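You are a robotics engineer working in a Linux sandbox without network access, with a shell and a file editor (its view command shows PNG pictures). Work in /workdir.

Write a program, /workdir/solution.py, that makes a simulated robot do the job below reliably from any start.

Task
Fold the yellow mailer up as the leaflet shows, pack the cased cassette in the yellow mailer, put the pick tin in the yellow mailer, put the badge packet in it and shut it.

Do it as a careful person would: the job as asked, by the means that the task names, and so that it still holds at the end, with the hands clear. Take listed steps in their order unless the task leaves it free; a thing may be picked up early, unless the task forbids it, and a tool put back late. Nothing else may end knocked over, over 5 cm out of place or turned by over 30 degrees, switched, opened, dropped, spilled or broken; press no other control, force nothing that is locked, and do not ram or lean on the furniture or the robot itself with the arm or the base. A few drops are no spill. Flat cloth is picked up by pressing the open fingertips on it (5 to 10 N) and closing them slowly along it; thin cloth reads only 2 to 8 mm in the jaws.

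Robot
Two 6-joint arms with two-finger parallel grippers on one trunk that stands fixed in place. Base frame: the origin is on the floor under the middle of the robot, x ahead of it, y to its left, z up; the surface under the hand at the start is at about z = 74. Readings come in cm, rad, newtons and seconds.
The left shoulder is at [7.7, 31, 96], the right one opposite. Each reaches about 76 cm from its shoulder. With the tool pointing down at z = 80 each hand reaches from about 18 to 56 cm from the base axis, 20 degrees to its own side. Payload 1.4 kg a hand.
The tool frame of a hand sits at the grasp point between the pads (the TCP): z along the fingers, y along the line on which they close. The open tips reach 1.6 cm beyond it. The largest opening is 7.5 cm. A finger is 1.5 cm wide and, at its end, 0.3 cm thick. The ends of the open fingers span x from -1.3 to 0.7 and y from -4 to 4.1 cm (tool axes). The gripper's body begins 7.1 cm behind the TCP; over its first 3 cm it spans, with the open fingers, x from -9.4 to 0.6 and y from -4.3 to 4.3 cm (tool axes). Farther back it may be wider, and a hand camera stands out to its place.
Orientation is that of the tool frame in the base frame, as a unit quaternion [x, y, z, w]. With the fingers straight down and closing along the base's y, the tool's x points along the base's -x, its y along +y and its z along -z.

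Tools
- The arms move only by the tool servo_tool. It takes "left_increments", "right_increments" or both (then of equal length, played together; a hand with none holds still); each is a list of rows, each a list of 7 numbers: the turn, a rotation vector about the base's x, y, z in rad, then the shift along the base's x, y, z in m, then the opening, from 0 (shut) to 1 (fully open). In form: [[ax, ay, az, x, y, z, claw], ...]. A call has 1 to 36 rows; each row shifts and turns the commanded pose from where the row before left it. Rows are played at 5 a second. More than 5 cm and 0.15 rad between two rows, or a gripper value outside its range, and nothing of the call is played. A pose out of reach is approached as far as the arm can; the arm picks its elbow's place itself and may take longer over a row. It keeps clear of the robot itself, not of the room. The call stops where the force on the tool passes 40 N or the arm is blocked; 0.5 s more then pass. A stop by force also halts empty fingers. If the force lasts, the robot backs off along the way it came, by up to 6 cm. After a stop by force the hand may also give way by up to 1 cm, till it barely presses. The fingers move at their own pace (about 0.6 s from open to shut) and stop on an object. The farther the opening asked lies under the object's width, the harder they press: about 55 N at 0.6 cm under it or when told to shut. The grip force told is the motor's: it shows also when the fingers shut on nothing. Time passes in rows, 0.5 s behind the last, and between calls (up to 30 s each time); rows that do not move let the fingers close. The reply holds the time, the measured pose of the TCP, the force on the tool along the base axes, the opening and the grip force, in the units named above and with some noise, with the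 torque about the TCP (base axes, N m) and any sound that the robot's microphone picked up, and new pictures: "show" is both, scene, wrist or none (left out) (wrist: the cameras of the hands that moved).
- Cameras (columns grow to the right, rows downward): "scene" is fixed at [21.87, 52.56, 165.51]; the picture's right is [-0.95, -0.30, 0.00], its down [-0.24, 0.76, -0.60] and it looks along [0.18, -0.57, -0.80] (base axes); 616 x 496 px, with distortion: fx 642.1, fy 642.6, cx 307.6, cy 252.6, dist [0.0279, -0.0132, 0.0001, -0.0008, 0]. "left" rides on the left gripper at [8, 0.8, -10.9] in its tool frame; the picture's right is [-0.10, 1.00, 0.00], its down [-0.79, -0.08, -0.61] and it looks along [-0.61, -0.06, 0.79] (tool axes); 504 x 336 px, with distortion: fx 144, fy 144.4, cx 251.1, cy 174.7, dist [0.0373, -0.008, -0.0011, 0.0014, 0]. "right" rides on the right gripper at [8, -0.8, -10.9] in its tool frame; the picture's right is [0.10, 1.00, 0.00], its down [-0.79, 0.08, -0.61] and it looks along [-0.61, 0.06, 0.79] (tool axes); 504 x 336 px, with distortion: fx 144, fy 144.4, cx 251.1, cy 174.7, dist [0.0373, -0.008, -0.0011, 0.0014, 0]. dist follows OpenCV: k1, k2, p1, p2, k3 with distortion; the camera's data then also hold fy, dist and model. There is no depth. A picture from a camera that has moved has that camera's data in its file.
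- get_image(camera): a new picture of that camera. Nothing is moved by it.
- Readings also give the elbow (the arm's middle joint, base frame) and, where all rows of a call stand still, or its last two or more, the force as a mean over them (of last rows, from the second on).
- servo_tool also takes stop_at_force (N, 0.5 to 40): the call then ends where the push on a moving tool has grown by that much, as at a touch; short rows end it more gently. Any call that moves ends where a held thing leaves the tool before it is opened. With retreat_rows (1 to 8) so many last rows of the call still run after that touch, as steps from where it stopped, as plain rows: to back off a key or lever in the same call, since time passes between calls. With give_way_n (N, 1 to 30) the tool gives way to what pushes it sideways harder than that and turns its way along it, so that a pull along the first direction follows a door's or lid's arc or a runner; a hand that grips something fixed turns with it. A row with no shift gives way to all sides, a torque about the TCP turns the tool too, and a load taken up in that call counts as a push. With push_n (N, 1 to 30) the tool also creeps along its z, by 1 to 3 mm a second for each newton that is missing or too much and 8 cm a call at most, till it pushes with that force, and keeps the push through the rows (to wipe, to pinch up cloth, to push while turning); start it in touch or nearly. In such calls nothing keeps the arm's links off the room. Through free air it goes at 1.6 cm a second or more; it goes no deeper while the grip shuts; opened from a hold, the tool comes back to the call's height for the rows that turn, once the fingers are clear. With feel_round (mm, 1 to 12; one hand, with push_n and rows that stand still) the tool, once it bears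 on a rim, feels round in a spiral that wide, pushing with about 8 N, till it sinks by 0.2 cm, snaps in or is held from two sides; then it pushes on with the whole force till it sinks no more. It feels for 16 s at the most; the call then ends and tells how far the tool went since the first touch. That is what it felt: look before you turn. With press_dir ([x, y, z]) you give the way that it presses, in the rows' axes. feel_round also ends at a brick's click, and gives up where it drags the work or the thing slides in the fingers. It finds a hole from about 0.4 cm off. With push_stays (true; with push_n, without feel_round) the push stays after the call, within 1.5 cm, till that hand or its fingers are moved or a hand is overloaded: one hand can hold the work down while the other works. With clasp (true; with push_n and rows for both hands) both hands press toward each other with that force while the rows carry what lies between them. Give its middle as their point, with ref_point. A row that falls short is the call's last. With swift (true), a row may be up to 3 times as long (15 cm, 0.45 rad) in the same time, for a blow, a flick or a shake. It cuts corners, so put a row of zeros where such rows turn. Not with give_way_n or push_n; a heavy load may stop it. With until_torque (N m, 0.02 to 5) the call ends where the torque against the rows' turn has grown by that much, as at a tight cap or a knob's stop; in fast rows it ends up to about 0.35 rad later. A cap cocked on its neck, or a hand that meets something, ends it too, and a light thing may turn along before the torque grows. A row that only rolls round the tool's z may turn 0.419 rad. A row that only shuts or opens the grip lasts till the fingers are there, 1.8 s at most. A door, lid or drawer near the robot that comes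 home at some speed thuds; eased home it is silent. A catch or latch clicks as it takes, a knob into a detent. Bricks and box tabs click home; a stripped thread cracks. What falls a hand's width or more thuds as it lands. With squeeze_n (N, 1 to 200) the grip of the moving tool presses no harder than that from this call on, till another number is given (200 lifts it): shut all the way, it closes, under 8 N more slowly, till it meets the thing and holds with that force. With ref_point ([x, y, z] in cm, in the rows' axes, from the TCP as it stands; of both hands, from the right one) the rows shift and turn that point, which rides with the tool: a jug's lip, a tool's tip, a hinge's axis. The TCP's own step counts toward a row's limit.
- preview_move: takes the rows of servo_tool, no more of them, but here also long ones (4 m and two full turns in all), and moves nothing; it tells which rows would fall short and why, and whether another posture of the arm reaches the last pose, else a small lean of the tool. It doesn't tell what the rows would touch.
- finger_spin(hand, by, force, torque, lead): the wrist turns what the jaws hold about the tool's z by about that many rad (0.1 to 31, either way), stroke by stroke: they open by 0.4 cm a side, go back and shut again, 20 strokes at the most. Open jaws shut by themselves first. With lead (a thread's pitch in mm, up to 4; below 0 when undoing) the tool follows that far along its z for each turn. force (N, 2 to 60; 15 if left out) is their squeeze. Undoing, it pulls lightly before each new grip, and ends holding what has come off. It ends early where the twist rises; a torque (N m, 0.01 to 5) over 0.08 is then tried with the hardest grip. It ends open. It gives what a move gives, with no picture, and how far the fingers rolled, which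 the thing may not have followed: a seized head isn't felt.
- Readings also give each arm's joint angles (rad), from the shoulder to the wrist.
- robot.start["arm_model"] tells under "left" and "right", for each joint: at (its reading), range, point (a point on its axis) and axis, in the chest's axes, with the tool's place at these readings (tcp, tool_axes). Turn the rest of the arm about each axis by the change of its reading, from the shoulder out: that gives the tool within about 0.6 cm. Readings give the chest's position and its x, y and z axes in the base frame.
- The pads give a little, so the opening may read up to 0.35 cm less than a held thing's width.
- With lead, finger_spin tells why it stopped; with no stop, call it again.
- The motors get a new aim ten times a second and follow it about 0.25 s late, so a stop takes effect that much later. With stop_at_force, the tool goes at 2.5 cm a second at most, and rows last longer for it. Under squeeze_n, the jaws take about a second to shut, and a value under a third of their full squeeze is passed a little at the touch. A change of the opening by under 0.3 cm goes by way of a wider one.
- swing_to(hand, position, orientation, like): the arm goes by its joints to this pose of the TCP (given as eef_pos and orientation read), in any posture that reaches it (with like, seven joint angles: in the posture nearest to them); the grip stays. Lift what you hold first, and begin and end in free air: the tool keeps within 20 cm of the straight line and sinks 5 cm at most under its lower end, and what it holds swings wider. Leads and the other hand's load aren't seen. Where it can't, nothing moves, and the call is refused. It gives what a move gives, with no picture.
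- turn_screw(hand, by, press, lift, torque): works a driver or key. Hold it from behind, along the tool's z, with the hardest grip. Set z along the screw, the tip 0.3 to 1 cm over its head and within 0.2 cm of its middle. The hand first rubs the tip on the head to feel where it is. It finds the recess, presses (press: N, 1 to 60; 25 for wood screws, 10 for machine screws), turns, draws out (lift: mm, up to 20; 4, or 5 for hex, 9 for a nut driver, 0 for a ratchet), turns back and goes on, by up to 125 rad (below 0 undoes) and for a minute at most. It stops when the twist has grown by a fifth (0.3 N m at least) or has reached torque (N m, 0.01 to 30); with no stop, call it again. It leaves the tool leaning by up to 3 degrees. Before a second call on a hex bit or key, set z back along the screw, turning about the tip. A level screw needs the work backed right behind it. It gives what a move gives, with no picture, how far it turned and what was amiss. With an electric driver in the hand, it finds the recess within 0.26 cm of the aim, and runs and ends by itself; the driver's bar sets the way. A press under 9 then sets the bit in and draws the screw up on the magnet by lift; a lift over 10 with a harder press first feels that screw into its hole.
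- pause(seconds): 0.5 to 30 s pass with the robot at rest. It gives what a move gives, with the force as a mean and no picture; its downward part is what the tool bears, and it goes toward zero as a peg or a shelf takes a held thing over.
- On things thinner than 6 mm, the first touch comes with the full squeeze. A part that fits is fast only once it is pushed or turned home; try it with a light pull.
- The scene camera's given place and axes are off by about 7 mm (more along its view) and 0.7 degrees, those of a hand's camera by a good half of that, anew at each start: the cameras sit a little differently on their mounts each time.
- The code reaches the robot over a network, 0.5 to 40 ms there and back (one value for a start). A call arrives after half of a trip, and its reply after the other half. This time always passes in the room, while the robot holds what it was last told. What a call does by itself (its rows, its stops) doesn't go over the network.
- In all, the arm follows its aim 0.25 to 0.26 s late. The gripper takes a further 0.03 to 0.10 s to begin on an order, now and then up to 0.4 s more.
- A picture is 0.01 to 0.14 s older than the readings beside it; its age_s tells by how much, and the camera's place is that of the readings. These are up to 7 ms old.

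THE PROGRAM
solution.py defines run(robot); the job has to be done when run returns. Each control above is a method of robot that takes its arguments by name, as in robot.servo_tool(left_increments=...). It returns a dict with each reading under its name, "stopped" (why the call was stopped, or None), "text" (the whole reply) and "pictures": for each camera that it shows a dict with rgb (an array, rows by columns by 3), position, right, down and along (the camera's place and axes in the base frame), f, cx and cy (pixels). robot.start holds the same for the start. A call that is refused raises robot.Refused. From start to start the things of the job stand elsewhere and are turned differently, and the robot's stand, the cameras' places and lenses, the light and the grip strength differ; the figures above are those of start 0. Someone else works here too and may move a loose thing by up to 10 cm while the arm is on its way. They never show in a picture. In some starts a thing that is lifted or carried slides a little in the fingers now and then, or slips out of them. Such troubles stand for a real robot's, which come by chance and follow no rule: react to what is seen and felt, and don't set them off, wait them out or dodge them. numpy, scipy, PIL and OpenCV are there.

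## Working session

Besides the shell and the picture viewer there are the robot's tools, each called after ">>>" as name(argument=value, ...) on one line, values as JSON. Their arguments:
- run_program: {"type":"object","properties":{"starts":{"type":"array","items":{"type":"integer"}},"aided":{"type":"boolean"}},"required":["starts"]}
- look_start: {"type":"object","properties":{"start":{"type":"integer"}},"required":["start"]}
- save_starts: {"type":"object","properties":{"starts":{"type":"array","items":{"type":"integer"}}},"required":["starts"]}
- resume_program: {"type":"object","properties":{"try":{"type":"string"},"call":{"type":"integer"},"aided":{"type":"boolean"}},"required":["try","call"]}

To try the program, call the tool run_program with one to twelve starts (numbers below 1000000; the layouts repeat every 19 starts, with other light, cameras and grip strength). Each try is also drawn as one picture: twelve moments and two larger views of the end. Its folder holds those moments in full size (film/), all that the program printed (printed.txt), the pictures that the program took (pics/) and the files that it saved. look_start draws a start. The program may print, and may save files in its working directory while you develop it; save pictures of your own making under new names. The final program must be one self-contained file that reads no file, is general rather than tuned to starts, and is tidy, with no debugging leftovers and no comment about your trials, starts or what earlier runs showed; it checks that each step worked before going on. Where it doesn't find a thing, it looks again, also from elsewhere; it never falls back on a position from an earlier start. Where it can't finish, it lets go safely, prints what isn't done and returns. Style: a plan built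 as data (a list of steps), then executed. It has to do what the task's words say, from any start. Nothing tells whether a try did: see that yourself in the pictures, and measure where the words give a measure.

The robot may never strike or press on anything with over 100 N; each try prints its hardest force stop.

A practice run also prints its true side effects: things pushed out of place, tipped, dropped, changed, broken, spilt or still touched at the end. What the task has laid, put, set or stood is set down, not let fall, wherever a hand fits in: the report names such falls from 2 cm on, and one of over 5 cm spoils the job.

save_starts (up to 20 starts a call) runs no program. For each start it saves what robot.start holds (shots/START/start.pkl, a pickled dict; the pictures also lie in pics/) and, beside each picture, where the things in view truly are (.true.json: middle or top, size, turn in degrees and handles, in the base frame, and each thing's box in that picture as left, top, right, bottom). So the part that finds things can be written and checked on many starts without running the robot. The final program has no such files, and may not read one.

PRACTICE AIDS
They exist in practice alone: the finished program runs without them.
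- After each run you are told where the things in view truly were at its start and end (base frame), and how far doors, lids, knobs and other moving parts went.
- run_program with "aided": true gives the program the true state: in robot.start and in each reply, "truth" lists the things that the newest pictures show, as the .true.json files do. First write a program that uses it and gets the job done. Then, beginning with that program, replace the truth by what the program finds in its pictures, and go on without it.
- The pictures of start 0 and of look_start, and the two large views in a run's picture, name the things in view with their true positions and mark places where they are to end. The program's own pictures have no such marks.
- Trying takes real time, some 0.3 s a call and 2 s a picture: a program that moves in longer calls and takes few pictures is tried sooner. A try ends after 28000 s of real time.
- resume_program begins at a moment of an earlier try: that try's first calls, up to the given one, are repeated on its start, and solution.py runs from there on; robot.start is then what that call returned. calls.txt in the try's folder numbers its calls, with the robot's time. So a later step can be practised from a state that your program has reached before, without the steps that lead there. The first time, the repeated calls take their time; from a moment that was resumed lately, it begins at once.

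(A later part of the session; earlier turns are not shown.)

```bash
cd /workdir; cat dev/a_kin.py dev/b_move.py dev/c_model.py
```

```text
import cv2
import numpy as np
from scipy.spatial.transform import Rotation

# Lengths are in cm. Angles are in degrees, except for joint angles and rotation vectors.
TABLE = 74.0
JAWS = 7.5
SIDES = {"right": 1, "left": -1}
X, Y, Z = np.eye(3)


# ---------------------------------------------------------------- geometry

def unit(v):
    v = np.asarray(v, float)
    return v / np.linalg.norm(v)


def spin(vector):
    return cv2.Rodrigues(np.asarray(vector, float))[0]


def spin_vector(matrix):
    return Rotation.from_matrix(matrix).as_rotvec()


def turn(axis, degrees):
    return spin(np.asarray(axis, float) * np.radians(degrees))


def frame(position=(0, 0, 0), rotation=None):
    pose = np.eye(4)
    pose[:3, 3] = position
    if rotation is not None:
        pose[:3, :3] = rotation
    return pose


def about(point, axis, degrees):
    rotation = turn(axis, degrees)
    return frame(point - rotation @ point, rotation)


def nudge(six):
    return frame(six[:3], spin(six[3:]))


def invert(pose):
    return frame(-pose[:3, :3].T @ pose[:3, 3], pose[:3, :3].T)


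def carry(pose, points):
    return np.asarray(points, float) @ pose[:3, :3].T + pose[:3, 3]


def blend(a, b, share):
    twist = spin_vector(b[:3, :3] @ a[:3, :3].T)
    return frame(a[:3, 3] + share * (b[:3, 3] - a[:3, 3]), spin(share * twist) @ a[:3, :3])


def gap(a, b):
    """Shift and rotation vector that lead from pose a to pose b."""
    return np.r_[b[:3, 3] - a[:3, 3], spin_vector(b[:3, :3] @ a[:3, :3].T)]


def lever(arm):
    """Maps a small shift and turn at one point to the shift and turn at another, this far from it."""
    matrix = np.eye(6)
    matrix[:3, 3:] = [[0, arm[2], -arm[1]], [-arm[2], 0, arm[0]], [arm[1], -arm[0], 0]]
    return matrix


def wrap(degrees, period=360):
    return (degrees + period / 2) % period - period / 2


def heading(degrees):
    return np.array([np.cos(np.radians(degrees)), np.sin(np.radians(degrees)), 0.0])


def attitude(yaw, lean=0.0, toward=0.0):
    """Tool axes: fingers down, the hand's back toward yaw, then the fingers leant toward a heading."""
    return turn(heading(toward - 90), lean) @ turn(Z, yaw) @ np.diag([-1.0, 1.0, -1.0])


# ---------------------------------------------------------------- arm model

class Kinematics:
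    """An arm's chain, with small unknown errors at every link and at the camera's mount."""

    JOINTS = [0, 1, 3, 4, 5, 6]
    WRIST = np.array([-4.4, 0.0, -16.7])
    SPREAD = np.r_[[0.6] * 3, np.radians([0.65] * 3),                       # the arm's foot
                   [0.14] * 18,                                             # link lengths
                   np.radians([0.45, 0.45, 0.45, 2.0, 2.0, 2.0]),           # joint zeros
                   [0.3] * 3, np.radians([0.35] * 3)]                       # camera mount

    def __init__(self, model, chest):
        self.zero = np.array(model["at"])[self.JOINTS]
        self.limits = np.array(model["range"])[self.JOINTS]
        self.points = np.array(model["point"])[self.JOINTS] + chest
        self.axes = np.array([unit(model["axis"][j]) for j in self.JOINTS])
        tool = Rotation.from_matrix(np.array(model["tool_axes"]).T).as_matrix()
        self.tool = frame(model["tcp"] + chest, tool)
        self.error = np.zeros(len(self.SPREAD))
        self.sense = np.sign(self.axes[0, 2])

    def links(self, q):
        """Nominal joint points, joint axes, link rotations and the tool's pose."""
        pose, points, axes, rotations = np.eye(4), [], [], []
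        for point, axis, angle in zip(self.points, self.axes, np.degrees(q - self.zero)):
            pose = pose @ about(point, axis, angle)
            points.append(carry(pose, point))
            axes.append(pose[:3, :3] @ axis)
            rotations.append(pose[:3, :3])
        return np.array(points), np.array(axes), rotations, pose @ self.tool

    def nominal(self, q):
        return self.links(q)[3]

    def sensitivity(self, q):
        """The nominal tool pose, and how each error parameter shifts and turns it."""
        points, axes, rotations, tool = self.links(q)
        tcp = tool[:3, 3]
        slope = np.zeros((6, len(self.SPREAD)))
        slope[:, :6] = lever(tcp - points[0])
        slope[:3, 6:24] = np.hstack(rotations)
        slope[:, 24:30] = np.r_[np.cross(axes, tcp - points).T, axes.T]
        return tool, slope

    def actual(self, pose):
        """Where the tool truly is when it reads this pose."""
        offset = self.sensitivity(self.solve(pose)[0])[1] @ self.error
        return frame(pose[:3, 3] + offset[:3], spin(offset[3:]) @ pose[:3, :3])

    def solve(self, pose):
        """Joint angles for a nominal pose, and the room left to the nearest joint limit (rad)."""
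        wrist = carry(pose, self.WRIST) - self.points[0]
        azimuth = np.arctan2(wrist[1], wrist[0])
        local = spin(-azimuth * Z) @ pose[:3, :3]
        pitch = np.arctan2(-local[2, 2], local[0, 2])
        sway = np.arcsin(np.clip(local[1, 2], -1, 1))
        bent = spin(pitch * Y) @ spin(sway * Z) @ spin(np.pi / 2 * Y)
        twist = bent.T @ local
        roll = np.arctan2(twist[1, 0], twist[0, 0])
        out = np.hypot(*wrist[:2]) - 2.0 - 7.3 * np.cos(pitch)
        up = wrist[2] + self.points[0, 2] - self.points[1, 2] + 7.3 * np.sin(pitch)
        upper, fore, crook = 26.4, 25.22, 0.2402
        cosine = (out ** 2 + up ** 2 - upper ** 2 - fore ** 2) / (2 * upper * fore)
        bend = np.arccos(np.clip(cosine, -1, 1))
        shoulder = np.arctan2(out, up) - np.arctan2(fore * np.sin(bend), upper + fore * np.cos(bend))
        elbow = bend + crook
        q = np.array([self.sense * azimuth, shoulder, elbow, pitch - shoulder - elbow + np.pi / 2,
                      np.pi / 2 - self.sense * sway, self.sense * roll])
        room = min((q - self.limits[:, 0]).min(), (self.limits[:, 1] - q).min(), 2 * (0.96 - cosine))
        return q, room

    def command_for(self, pose):
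        """The pose to command so that the tool truly gets to this one."""
        command = pose
        for _ in range(2):
            offset = self.sensitivity(self.solve(command)[0])[1] @ self.error
            command = frame(pose[:3, 3] - offset[:3], spin(-offset[3:]) @ pose[:3, :3])
        return command


# ---------------------------------------------------------------- moving

class Trouble(Exception):
    """A step did not work out."""


class Hands:
    """Both arms: their commanded poses, their readings, and moves given as true poses."""

    def __init__(self, robot):
        self.robot = robot
        self.reading = robot.start
        chest = np.array(robot.start["chest position"])
        self.arm = {side: Kinematics(robot.start["arm_model"][side], chest) for side in SIDES}
        self.command = {side: self.read_pose(side) for side in SIDES}
        self.aim = dict(self.command)
        self.opening = {side: JAWS for side in SIDES}

    def read_pose(self, side):
        rotation = Rotation.from_quat(self.reading[side + "_orientation"]).as_matrix()
        return frame(self.reading[side + "_eef_pos"], rotation)

    def pose(self, side):
        return self.arm[side].actual(self.read_pose(side))

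    def force(self, side):
        return np.array(self.reading[side + "_force"])

    def width(self, side):
        return self.reading[side + "_gripper_width"]

    def play(self, rows, **options):
        """Sends each hand's rows of (command pose, opening); returns why the arms stopped early, or None."""
        for first in range(0, len(next(iter(rows.values()))), 36):
            increments = {}
            for side in rows:
                increments[side + "_increments"] = []
                for pose, opening in rows[side][first:first + 36]:
                    step = gap(self.command[side], pose)
                    increments[side + "_increments"].append(
                        [*map(float, np.r_[step[3:], step[:3] / 100, np.clip(opening / JAWS, 0, 1)])])
                    self.command[side], self.opening[side] = pose, opening
            self.reading = self.robot.servo_tool(**increments, **options)
            short = [line for line in self.reading["text"].splitlines() if "out of reach" in line]
            if self.reading["stopped"] or short:
                for side in rows:
                    self.command[side], self.aim[side] = self.read_pose(side), self.pose(side)
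                if short:
                    raise Trouble(short[0])
                return self.reading["stopped"]
        return None

    def move(self, paths, step=4.0, rest=0, **options):
        """Moves hands together along straight legs through their lists of (true pose, opening)."""
        rows = {side: [] for side in paths}
        for leg in range(max(len(path) for path in paths.values())):
            goals = {side: path[min(leg, len(path) - 1)] for side, path in paths.items()}
            spans = [gap(self.aim[side], goals[side][0]) for side in paths]
            count = max(max(np.linalg.norm(s[:3]) / step, np.linalg.norm(s[3:]) / 0.13) for s in spans)
            count = max(1, int(np.ceil(count - 0.05)))
            for side, (goal, opening) in goals.items():
                start, before = rows[side][-1] if rows[side] else (self.command[side], self.opening[side])
                end = self.arm[side].command_for(goal)
                rows[side] += [(blend(start, end, share), before + share * (opening - before))
                               for share in np.arange(1, count + 1) / count]
                self.aim[side] = goal
        for side in rows:
            for pose, _ in rows[side]:
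                if self.arm[side].solve(pose)[1] < 0:
                    raise Trouble(f"the {side} hand cannot reach {pose[:3, 3].round()} {self.arm[side].solve(pose)}")
        return self.play({side: rows[side] + rows[side][-1:] * rest for side in rows}, **options)

# ---------------------------------------------------------------- the mailer
# Its frame has the origin under the middle of the base, x to the right and y toward the lid.

CARD = 0.3


def mirrored(half):
    return half + [(-x, y) for x, y in half[::-1]]


def cut_pattern():
    """Each panel's parent, the way it sticks out, its crease's distance that way, and its flat outline."""
    panels = {
        "base": (None, None, 0, mirrored([(9.32, -5.9), (9.32, 5.9)])),
        "front wall": ("base", -Y, 5.9, mirrored([(0.2, -12.1), (0.8, -12.4), (1.1, -13.15), (9, -13.15), (9, -5.9)])),
        "back wall": ("base", Y, 5.9, mirrored([(9, 5.9), (9, 13.2)])),
        "lid": ("back wall", Y, 13.2, mirrored([(8.3, 13.2), (8.3, 24.75)])),
        "tuck": ("lid", Y, 24.75, mirrored([(7.85, 24.75), (7.8, 29.5), (7.5, 30.5), (6.8, 31.2), (5.8, 31.55)])),
    }
    ear = [(9, 6.2), (14, 6.2), (14.35, 6.6), (14.35, 11.4), (11.9, 12.8), (9, 13)]
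    inner = [(17.32, -5.6), (24.25, -5.35), (24.25, -4.1), (24.55, -4.1), (24.55, -2.1), (24.25, -2.1)]
    wing = [(8.18, 13.45), (9.5, 13.7), (10.7, 14.3), (12, 15.3), (13.3, 16.7), (14.6, 18.3), (14.6, 21.75),
            (8.18, 24.1)]
    for side, sign in SIDES.items():
        for name, parent, crease, outline in [
            ("front ear", "front wall", 9, [(x, -y) for x, y in ear[::-1]]),
            ("back ear", "back wall", 9, ear),
            ("outer wall", "base", 9.32, [(9.32, -6), (16.63, -6), (16.63, 6), (9.32, 6)]),
            ("wall top", f"{side} outer wall", 16.63, [(16.63, -5.65), (17.32, -5.65), (17.32, 5.65), (16.63, 5.65)]),
            ("inner wall", f"{side} wall top", 17.32, inner + [(x, -y) for x, y in inner[::-1]]),
            ("lid wing", "lid", 8.18, wing),
        ]:
            panels[f"{side} {name}"] = (parent, sign * X, crease, [(sign * x, y) for x, y in outline[::sign]])
    return panels


PANELS = cut_pattern()


def placement(name, folds):
    """Takes a panel from its place in the flat blank to its place under these fold angles."""
    parent, outward, crease, _ = PANELS[name]
    if parent is None:
        return np.eye(4)
    return placement(parent, folds) @ about(outward * crease + Z * CARD / 2, np.cross(outward, Z), folds.get(name, 0))


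def spot(name, folds, x, y, z=0.0):
    """Where a point of a panel gets to; z is 0 on its outer face."""
    return carry(placement(name, folds), [x, y, z])
```

```bash
cd /workdir; cat dev/d_sight.py; cat vt.py ds.py
```

```text
# ---------------------------------------------------------------- pictures

def beads(*rods):
    """Rows of (x, y, z, radius) strung along rods, each given by its two end balls."""
    return np.vstack([np.linspace(a, b, 2 + int(np.linalg.norm(np.subtract(a, b)[:3]) / min(a[3], b[3])))
                      for a, b in rods])


def robot_balls(hands):
    """Balls that cover the robot, to tell which parts of a picture it hides."""
    balls = [beads(*[((x, -40, 83.2, 4.8), (x, 40, 83.2, 4.8)) for x in (12.7, 6, -1)])]
    for side, arm in hands.arm.items():
        joints = arm.links(arm.solve(hands.read_pose(side))[0])[0]
        balls.append(beads(*[([*a, 6.5], [*b, 6.0]) for a, b in zip(joints[:3], joints[1:4])]))
        rods = [((-4.4, 0, -11, 4.0), (-4.4, 0, -25, 4.6)), ((0, 0, -11, 1.2), (5.5, 0, -11, 1.2))]
        rods += [((x, -3.8, -8.3, 2.5), (x, 3.8, -8.3, 2.5)) for x in (-1, -4.4, -7.8)]
        for sign in (-1, 1):
            inner = sign * hands.width(side) / 2
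            rods += [((0, inner + sign * 0.15, 1.1, 0.85), (x, inner + sign * 1.2, -6.2, 1.8)) for x in (-0.5, -3.5, -6.5)]
        hand = beads(*rods)
        balls.append(np.c_[carry(hands.pose(side), hand[:, :3]), hand[:, 3]])
    return np.vstack(balls)


class View:
    """A picture with its camera, and how the errors of arms and mounts displace that camera."""

    COARSE = 4

    def __init__(self, picture, slope, errors, balls):
        self.rgb = cv2.GaussianBlur(picture["rgb"].astype(np.float32), (0, 0), 0.6)
        self.given = frame(picture["position"], np.c_[picture["right"], picture["down"], picture["along"]])
        self.lens = np.array([[picture["f"], 0, picture["cx"]], [0, picture["fy"], picture["cy"]], [0, 0, 1]])
        self.dist = np.array(picture["dist"], float)
        self.slope = slope
        self.displace(slope @ errors)
        green, blue = self.rgb[..., 1], self.rgb[..., 2]
        yellow = (np.minimum(green, self.rgb[..., 0]) - blue) / (green + 12)
        self.layers = np.dstack([yellow, np.log(green + 12), self.clear_range(balls)])

    def displace(self, six):
        self.pose = frame(self.given[:3, 3] + six[:3], spin(six[3:]) @ self.given[:3, :3])
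        self.eye = self.pose[:3, 3]

    def rays(self, pixels):
        flat = cv2.undistortPoints(np.asarray(pixels, float).reshape(-1, 1, 2), self.lens, self.dist)[:, 0]
        rays = np.c_[flat, np.ones(len(flat))] @ self.pose[:3, :3].T
        return rays / np.linalg.norm(rays, axis=1, keepdims=True)

    def pixels(self, points):
        """Where points show in the picture; far outside it if they are not in front of the lens."""
        local = carry(invert(self.pose), points)
        depth = np.maximum(local[..., 2], 1e-3)
        x, y = local[..., 0] / depth, local[..., 1] / depth
        k1, k2, p1, p2, _ = self.dist
        r2 = x * x + y * y
        radial = 1 + k1 * r2 + k2 * r2 * r2
        flat = np.stack([x * radial + 2 * p1 * x * y + p2 * (r2 + 2 * x * x),
                         y * radial + 2 * p2 * x * y + p1 * (r2 + 2 * y * y)], -1)
        limit = 1.1 * np.sum((self.lens[:2, 2] / self.lens[0, 0]) ** 2)
        return np.where((r2 < limit)[..., None], flat * np.diag(self.lens)[:2] + self.lens[:2, 2], -1e4)

    def clear_range(self, balls):
        """For each pixel, how far the camera sees before the robot is in the way."""
        height, width = self.rgb.shape[:2]
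        grid = (np.mgrid[:height // self.COARSE, :width // self.COARSE] + 0.5) * self.COARSE - 0.5
        rays = self.rays(np.dstack(grid[::-1])).astype(np.float32)
        centres = (balls[:, :3] - self.eye).astype(np.float32)
        along = rays @ centres.T
        inside = along ** 2 - (centres ** 2).sum(1) + balls[:, 3] ** 2
        reach = np.where((inside > 0) & (along > 3), along - balls[:, 3] / 2, 500).min(1).reshape(grid.shape[1:])
        return cv2.resize(reach.astype(np.float32), (width, height), interpolation=cv2.INTER_NEAREST)

    def sample(self, pixels, layers=None):
        pixels = pixels.astype(np.float32)
        return cv2.remap(self.layers if layers is None else layers, pixels[..., 0], pixels[..., 1], cv2.INTER_LINEAR)


# ---------------------------------------------------------------- finding the mailer

class Outline:
    """Points along the edges of all panels, and a map that tells which panel lies where in the blank."""

    SCALE, MARGIN = 10, 36
    NAMES = list(PANELS)

    def __init__(self):
        self.map = np.full([2 * self.SCALE * self.MARGIN] * 2, 255, np.uint8)
        owner, points, tangents = [], [], []
        for index, (_, _, _, corners) in enumerate(PANELS.values()):
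            corners = np.array(corners, float)
            cv2.fillPoly(self.map, [np.round((corners + self.MARGIN) * self.SCALE).astype(np.int32)], index)
            for a, b in zip(corners, np.roll(corners, -1, 0)):
                count = int(np.linalg.norm(b - a) / 0.8)
                for share in (np.arange(count) + 0.5) / max(count, 1):
                    owner.append(index)
                    points.append([*(a + share * (b - a)), CARD / 2])
                    tangents.append([*unit(b - a), 0])
        self.owner, self.points, self.tangents = np.array(owner), np.array(points), np.array(tangents)
        self.hangs_on = np.eye(len(PANELS), dtype=bool)
        for index, (parent, *_) in enumerate(PANELS.values()):
            if parent:
                self.hangs_on[index] |= self.hangs_on[self.NAMES.index(parent)]

    def panel_at(self, xy):
        cells = np.clip(np.round((xy + self.MARGIN) * self.SCALE), 0, len(self.map) - 1).astype(int)
        return self.map[cells[..., 1], cells[..., 0]]

    def first_hit(self, poses, eye, targets):
        """The first panel on the way from the eye through each target, and how far past the target it is."""
        rotations = poses[:, :3, :3]
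        origins = np.einsum("kji,kj->ki", rotations, eye - poses[:, :3, 3])[:, None]
        rays = (targets - eye) @ rotations
        share = (CARD / 2 - origins[..., 2]) / (rays[..., 2] + 1e-9)
        hit = self.panel_at(origins[..., :2] + share[..., None] * rays[..., :2]) == np.arange(len(poses))[:, None]
        share = np.where(hit & (share > 0), share, np.inf)
        return share.argmin(0), (share.min(0) - 1) * np.linalg.norm(targets - eye, axis=1)

    def edges(self, poses, eye, among=None):
        """Visible edge points: their panel, place, the way across the edge, and whether no card is behind."""
        chosen = slice(None) if among is None else among[self.owner]
        owner = self.owner[chosen]
        rotations = poses[owner, :3, :3]
        points = np.einsum("nij,nj->ni", rotations, self.points[chosen]) + poses[owner, :3, 3]
        tangents = np.einsum("nij,nj->ni", rotations, self.tangents[chosen])
        normals = rotations[:, :, 2]
        across = np.cross(tangents, points - eye)
        broadside = np.linalg.norm(across, axis=1) / np.linalg.norm(points - eye, axis=1)
        across /= np.linalg.norm(across, axis=1, keepdims=True)
        across *= np.sign((across * np.cross(tangents, normals)).sum(1))[:, None]
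        inner = points - 0.1 * across
        points = points + CARD / 2 * normals * np.clip(4 * (across * normals).sum(1), -1, 1)[:, None]
        behind, beyond = self.first_hit(poses, eye, points + 0.3 * across)
        level = (abs((poses[behind, :3, 2] * normals).sum(1)) > 0.95) & (abs(beyond) < 1.5)
        seen = (self.first_hit(poses, eye, inner)[1] > -0.5) & (beyond > -0.7) & ~level & (broadside > 0.3)
        return owner[seen], points[seen], across[seen], np.isinf(beyond[seen])


def edge_profiles(view, points, across, free, reach):
    """Searches across each edge point: offsets in cm, edge strength at each, and the pixels to a cm."""
    centre = view.pixels(points)
    step = (view.pixels(points + 0.02 * across) - centre) / 0.02
    scale = np.linalg.norm(step, axis=1, keepdims=True) + 1e-6
    span = np.clip(scale * reach, 2.0, 45.0)
    offsets = np.linspace(-1, 1, 25) * span
    half = np.maximum(1.3, span / 12)
    before, after = (view.sample(centre[:, None] + (offsets + shift)[..., None] * (step / scale)[:, None])
                     for shift in (-half, half))
    rim = (before[..., 0] - after[..., 0] - 0.08) / 0.25 * (before[..., 0] > 0.45)
    fold = (abs(before[..., 1] - after[..., 1]) - 0.04) / 0.2 * (np.minimum(before, after)[..., 0] > 0.4)
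    shown = np.minimum(before, after)[..., 2] > np.linalg.norm(points - view.eye, axis=1)[:, None]
    shown &= shown[:, 12:13]
    return offsets / scale, np.maximum(np.where(free[:, None], rim, fold), 0) * shown, scale[:, 0], shown[:, 12]


class Mailer:
    """What is known of the mailer, and of the errors of arms and cameras, from all pictures so far."""

    PER_ARM = len(Kinematics.SPREAD)
    WOBBLE = np.r_[[0.09] * 3, np.radians([0.16] * 3)]

    def __init__(self, hands):
        self.hands = hands
        self.outline = Outline()
        self.pose = np.eye(4)
        self.folds = dict.fromkeys(PANELS, 0.0)
        spread = np.r_[Kinematics.SPREAD, Kinematics.SPREAD, [0.6] * 3, np.radians([0.5] * 3)]
        self.errors, self.certainty = np.zeros(len(spread)), np.diag(spread ** -2.0)

    def columns(self, side):
        first = list(SIDES).index(side) * self.PER_ARM
        return slice(first, first + self.PER_ARM)

    def view(self, camera, picture):
        slope = np.zeros((6, len(self.errors)))
        if camera in SIDES:
            arm = self.hands.arm[camera]
            tool, part = arm.sensitivity(arm.solve(self.hands.read_pose(camera))[0])
            part = lever(picture["position"] - tool[:3, 3]) @ part
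            part[:, -6:] = np.kron(np.eye(2), tool[:3, :3])
            slope[:, self.columns(camera)] = part
        else:
            slope[:, -6:] = np.eye(6)
        return View(picture, slope, self.errors, robot_balls(self.hands))

    def panel_poses(self, **changed):
        return np.array([self.pose @ placement(name, {**self.folds, **changed}) for name in PANELS])

    def search(self, views):
        """Finds the flat blank without any prior, by matching its shape to the yellow seen on the table."""
        cell, half = 1.0, 36
        xs, ys = np.arange(-25, 100, cell), np.arange(-75, 75, cell)
        ground = np.dstack([*np.meshgrid(xs, ys), np.full((len(ys), len(xs)), TABLE)])
        votes = 0
        for view in views:
            seen = view.sample(view.pixels(ground))
            shown = seen[..., 2] > np.linalg.norm(ground - view.eye, axis=2)
            votes = votes + np.clip((seen[..., 0] - 0.55) * 10, -1, 1) * shown
        patch = np.dstack(np.meshgrid(*[np.arange(-half, half, cell)] * 2))
        best = -np.inf
        for yaw in range(-180, 180, 3):
            shape = self.outline.panel_at(patch @ turn(Z, yaw)[:2, :2]) < 255
            match = cv2.matchTemplate(np.clip(votes, -1, 1).astype(np.float32), shape.astype(np.float32), cv2.TM_CCORR)
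            _, score, _, (column, row) = cv2.minMaxLoc(match)
            if score > best:
                best, self.pose = score, frame((xs[column] + half, ys[row] + half, TABLE), turn(Z, yaw))
        return best * cell ** 2 / (np.sum(self.outline.map < 255) / Outline.SCALE ** 2)

    def support(self, views, name=None, **changed):
        """How many of the visible edge points of a panel and those on it lie on an edge, and how many there are."""
        among = self.outline.hangs_on[:, Outline.NAMES.index(name or "base")]
        poses, found, count = self.panel_poses(**changed), 0.0, 0
        for view in views:
            _, points, across, free = self.outline.edges(poses, view.eye, among)
            if len(points):
                offsets, strength, _, shown = edge_profiles(view, points, across, free, 0.3)
                found += (np.minimum(strength, 1) * (1 - 0.3 * np.linspace(-1, 1, 25) ** 2)).max(1).sum()
                count += shown.sum()
        return found, count

    def scan(self, views, name, low, high):
        """Sets a fold to the angle in this range that the pictures bear out best."""
        angles = np.arange(low, high + 1, 4.0)
        found, count = np.array([self.support(views, name, **{name: angle}) for angle in angles]).T
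        self.folds[name] = angles[np.argmax(found - 0.45 * count - abs(angles - self.folds[name]) / 30)]

    def fit(self, views, reaches, doubt, loose=(), learn=False):
        """Moves pose and folds onto the edges seen; doubt is the pose's spread, loose that of some folds."""
        folds, known = len(PANELS), len(self.errors)
        first = 6 + folds
        spread = np.r_[doubt[:3], np.radians(doubt[3:]), np.radians([dict(loose).get(name, 1.5) for name in PANELS]),
                       np.ones(known), np.tile(self.WOBBLE, len(views))]
        prior = np.diag(spread ** -2.0)
        prior[first:first + known, first:first + known] = self.certainty
        start, start_folds, change = self.pose, np.array(list(self.folds.values())), np.zeros(len(spread))
        for reach in reaches:
            normal, pull, poses = prior.copy(), -prior @ change, self.panel_poses()
            for index, view in enumerate(views):
                own = slice(first + known + 6 * index, first + known + 6 * index + 6)
                view.displace(view.slope @ (self.errors + change[first:first + known]) + change[own])
                rows, offsets, weights = self.measure(view, poses, reach)
                mapping = np.zeros((first + 6, len(spread)))
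                mapping[:first, :first] = np.eye(first)
                mapping[first:, first:first + known], mapping[first:, own] = view.slope, np.eye(6)
                normal += mapping.T @ (rows.T * weights @ rows) @ mapping
                pull += mapping.T @ (rows.T * weights @ offsets)
            change += np.linalg.solve(normal, pull)
            self.pose = frame(start[:3, 3] + change[:3], spin(change[3:6]) @ start[:3, :3])
            self.folds = dict(zip(PANELS, start_folds + np.degrees(change[6:first])))
        covariance = np.linalg.inv(normal)
        self.spread = np.sqrt(np.diag(covariance)[:first])
        if learn:
            self.errors = self.errors + change[first:first + known]
            self.certainty = np.linalg.inv(covariance[first:first + known, first:first + known])
            for side in SIDES:
                self.hands.arm[side].error = self.errors[self.columns(side)]

    def measure(self, view, poses, reach):
        """Offsets of the edges in a picture, their weights, and how pose, folds and camera would move them."""
        owner, points, across, free = self.outline.edges(poses, view.eye)
        offsets, strength, scale, _ = edge_profiles(view, points, across, free, reach)
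        peak = np.minimum(strength, 1.5) * (1 - 0.6 * np.linspace(-1, 1, 25) ** 2)
        near = abs(np.arange(25) - peak.argmax(1)[:, None]) <= 1 + 12 / np.clip(scale * reach, 2, 45)[:, None]
        offset = (offsets * near * strength ** 3).sum(1) / ((near * strength ** 3).sum(1) + 1e-9)
        noise = (0.6 / scale) ** 2 + np.where(free, 0.12, 0.3) ** 2 + (0.25 * reach) ** 2
        weights = np.minimum(peak.max(1), 1) / noise / (1 + offset ** 2 / (0.1 * reach ** 2 + (0.8 / scale) ** 2))
        moment = np.cross(points, across)
        hinges = np.zeros((len(points), len(PANELS)))
        for index, (parent, outward, crease, _) in enumerate(PANELS.values()):
            if parent:
                axis, pivot = poses[index, :3, :3] @ np.cross(outward, Z), carry(poses[index], outward * crease)
                hinges[:, index] = (moment - np.cross(pivot, across)) @ axis * self.outline.hangs_on[owner, index]
        rows = np.c_[across, moment - np.cross(self.pose[:3, 3], across), hinges,
                     -across, np.cross(view.eye, across) - moment]
        return rows, offset, weights
# offline harness for the tracker
import pickle,time,json
from ds import *
for f in ('a_kin','b_move','c_model','d_sight'): exec(open(f'/workdir/dev/{f}.py').read())
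exec(open('/workdir/dev/x_cal.py').read())
np.set_printoptions(precision=2,suppress=True,linewidth=200)
def rig(i):
    class R: start=pickle.load(open(f'/workdir/shots/{i}/start.pkl','rb'))
    H=Hands(R); return H,Mailer(H)
def draw(m,v,mask=True):
    im=np.clip(v.rgb,0,255).astype(np.uint8).copy()
    if mask: im[v.layers[...,2]<400]=(im[v.layers[...,2]<400]*0.7+np.array([60,0,60])).astype(np.uint8)
    o,p,a,free=m.outline.edges(m.panel_poses(),v.eye); sh=edge_profiles(v,p,a,free,0.3)[3]
    for q,f in zip(v.pixels(p)[sh],free[sh]): cv2.circle(im,(int(q[0]*8),int(q[1]*8)),8,(0,0,255) if f else (255,0,0),-1,cv2.LINE_AA,3)
    return im
def true_pose(tr):
    t=tr['yellow mailer']; return frame([*t['centre'][:2],TABLE],turn(Z,t['yaw']))
import pickle,glob,cv2,numpy as np
def moment(run,n):
    m=pickle.load(open(glob.glob(f'/workdir/runs/{run}*/m{n:03d}.pkl')[0],'rb'))
    for p in m['pictures'].values(): p['rgb']=cv2.imdecode(p['rgb'],1)
    return m
def sheet(out,ims,cols,sc=1):
    ims=[cv2.resize(i,None,fx=sc,fy=sc,interpolation=cv2.INTER_AREA if sc<1 else cv2.INTER_CUBIC) for i in ims]
    h=max(i.shape[0] for i in ims);w=max(i.shape[1] for i in ims)
    ims=[np.pad(i,((0,h-i.shape[0]),(0,w-i.shape[1]),(0,0))) for i in ims]
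    while len(ims)%cols: ims.append(np.zeros_like(ims[0]))
    cv2.imwrite(out,np.vstack([np.hstack(ims[k:k+cols]) for k in range(0,len(ims),cols)])[...,::-1])
def label(i,t):
    i=i.copy(); cv2.putText(i,t,(3,14),0,.5,(0,0,255),1); return i
```

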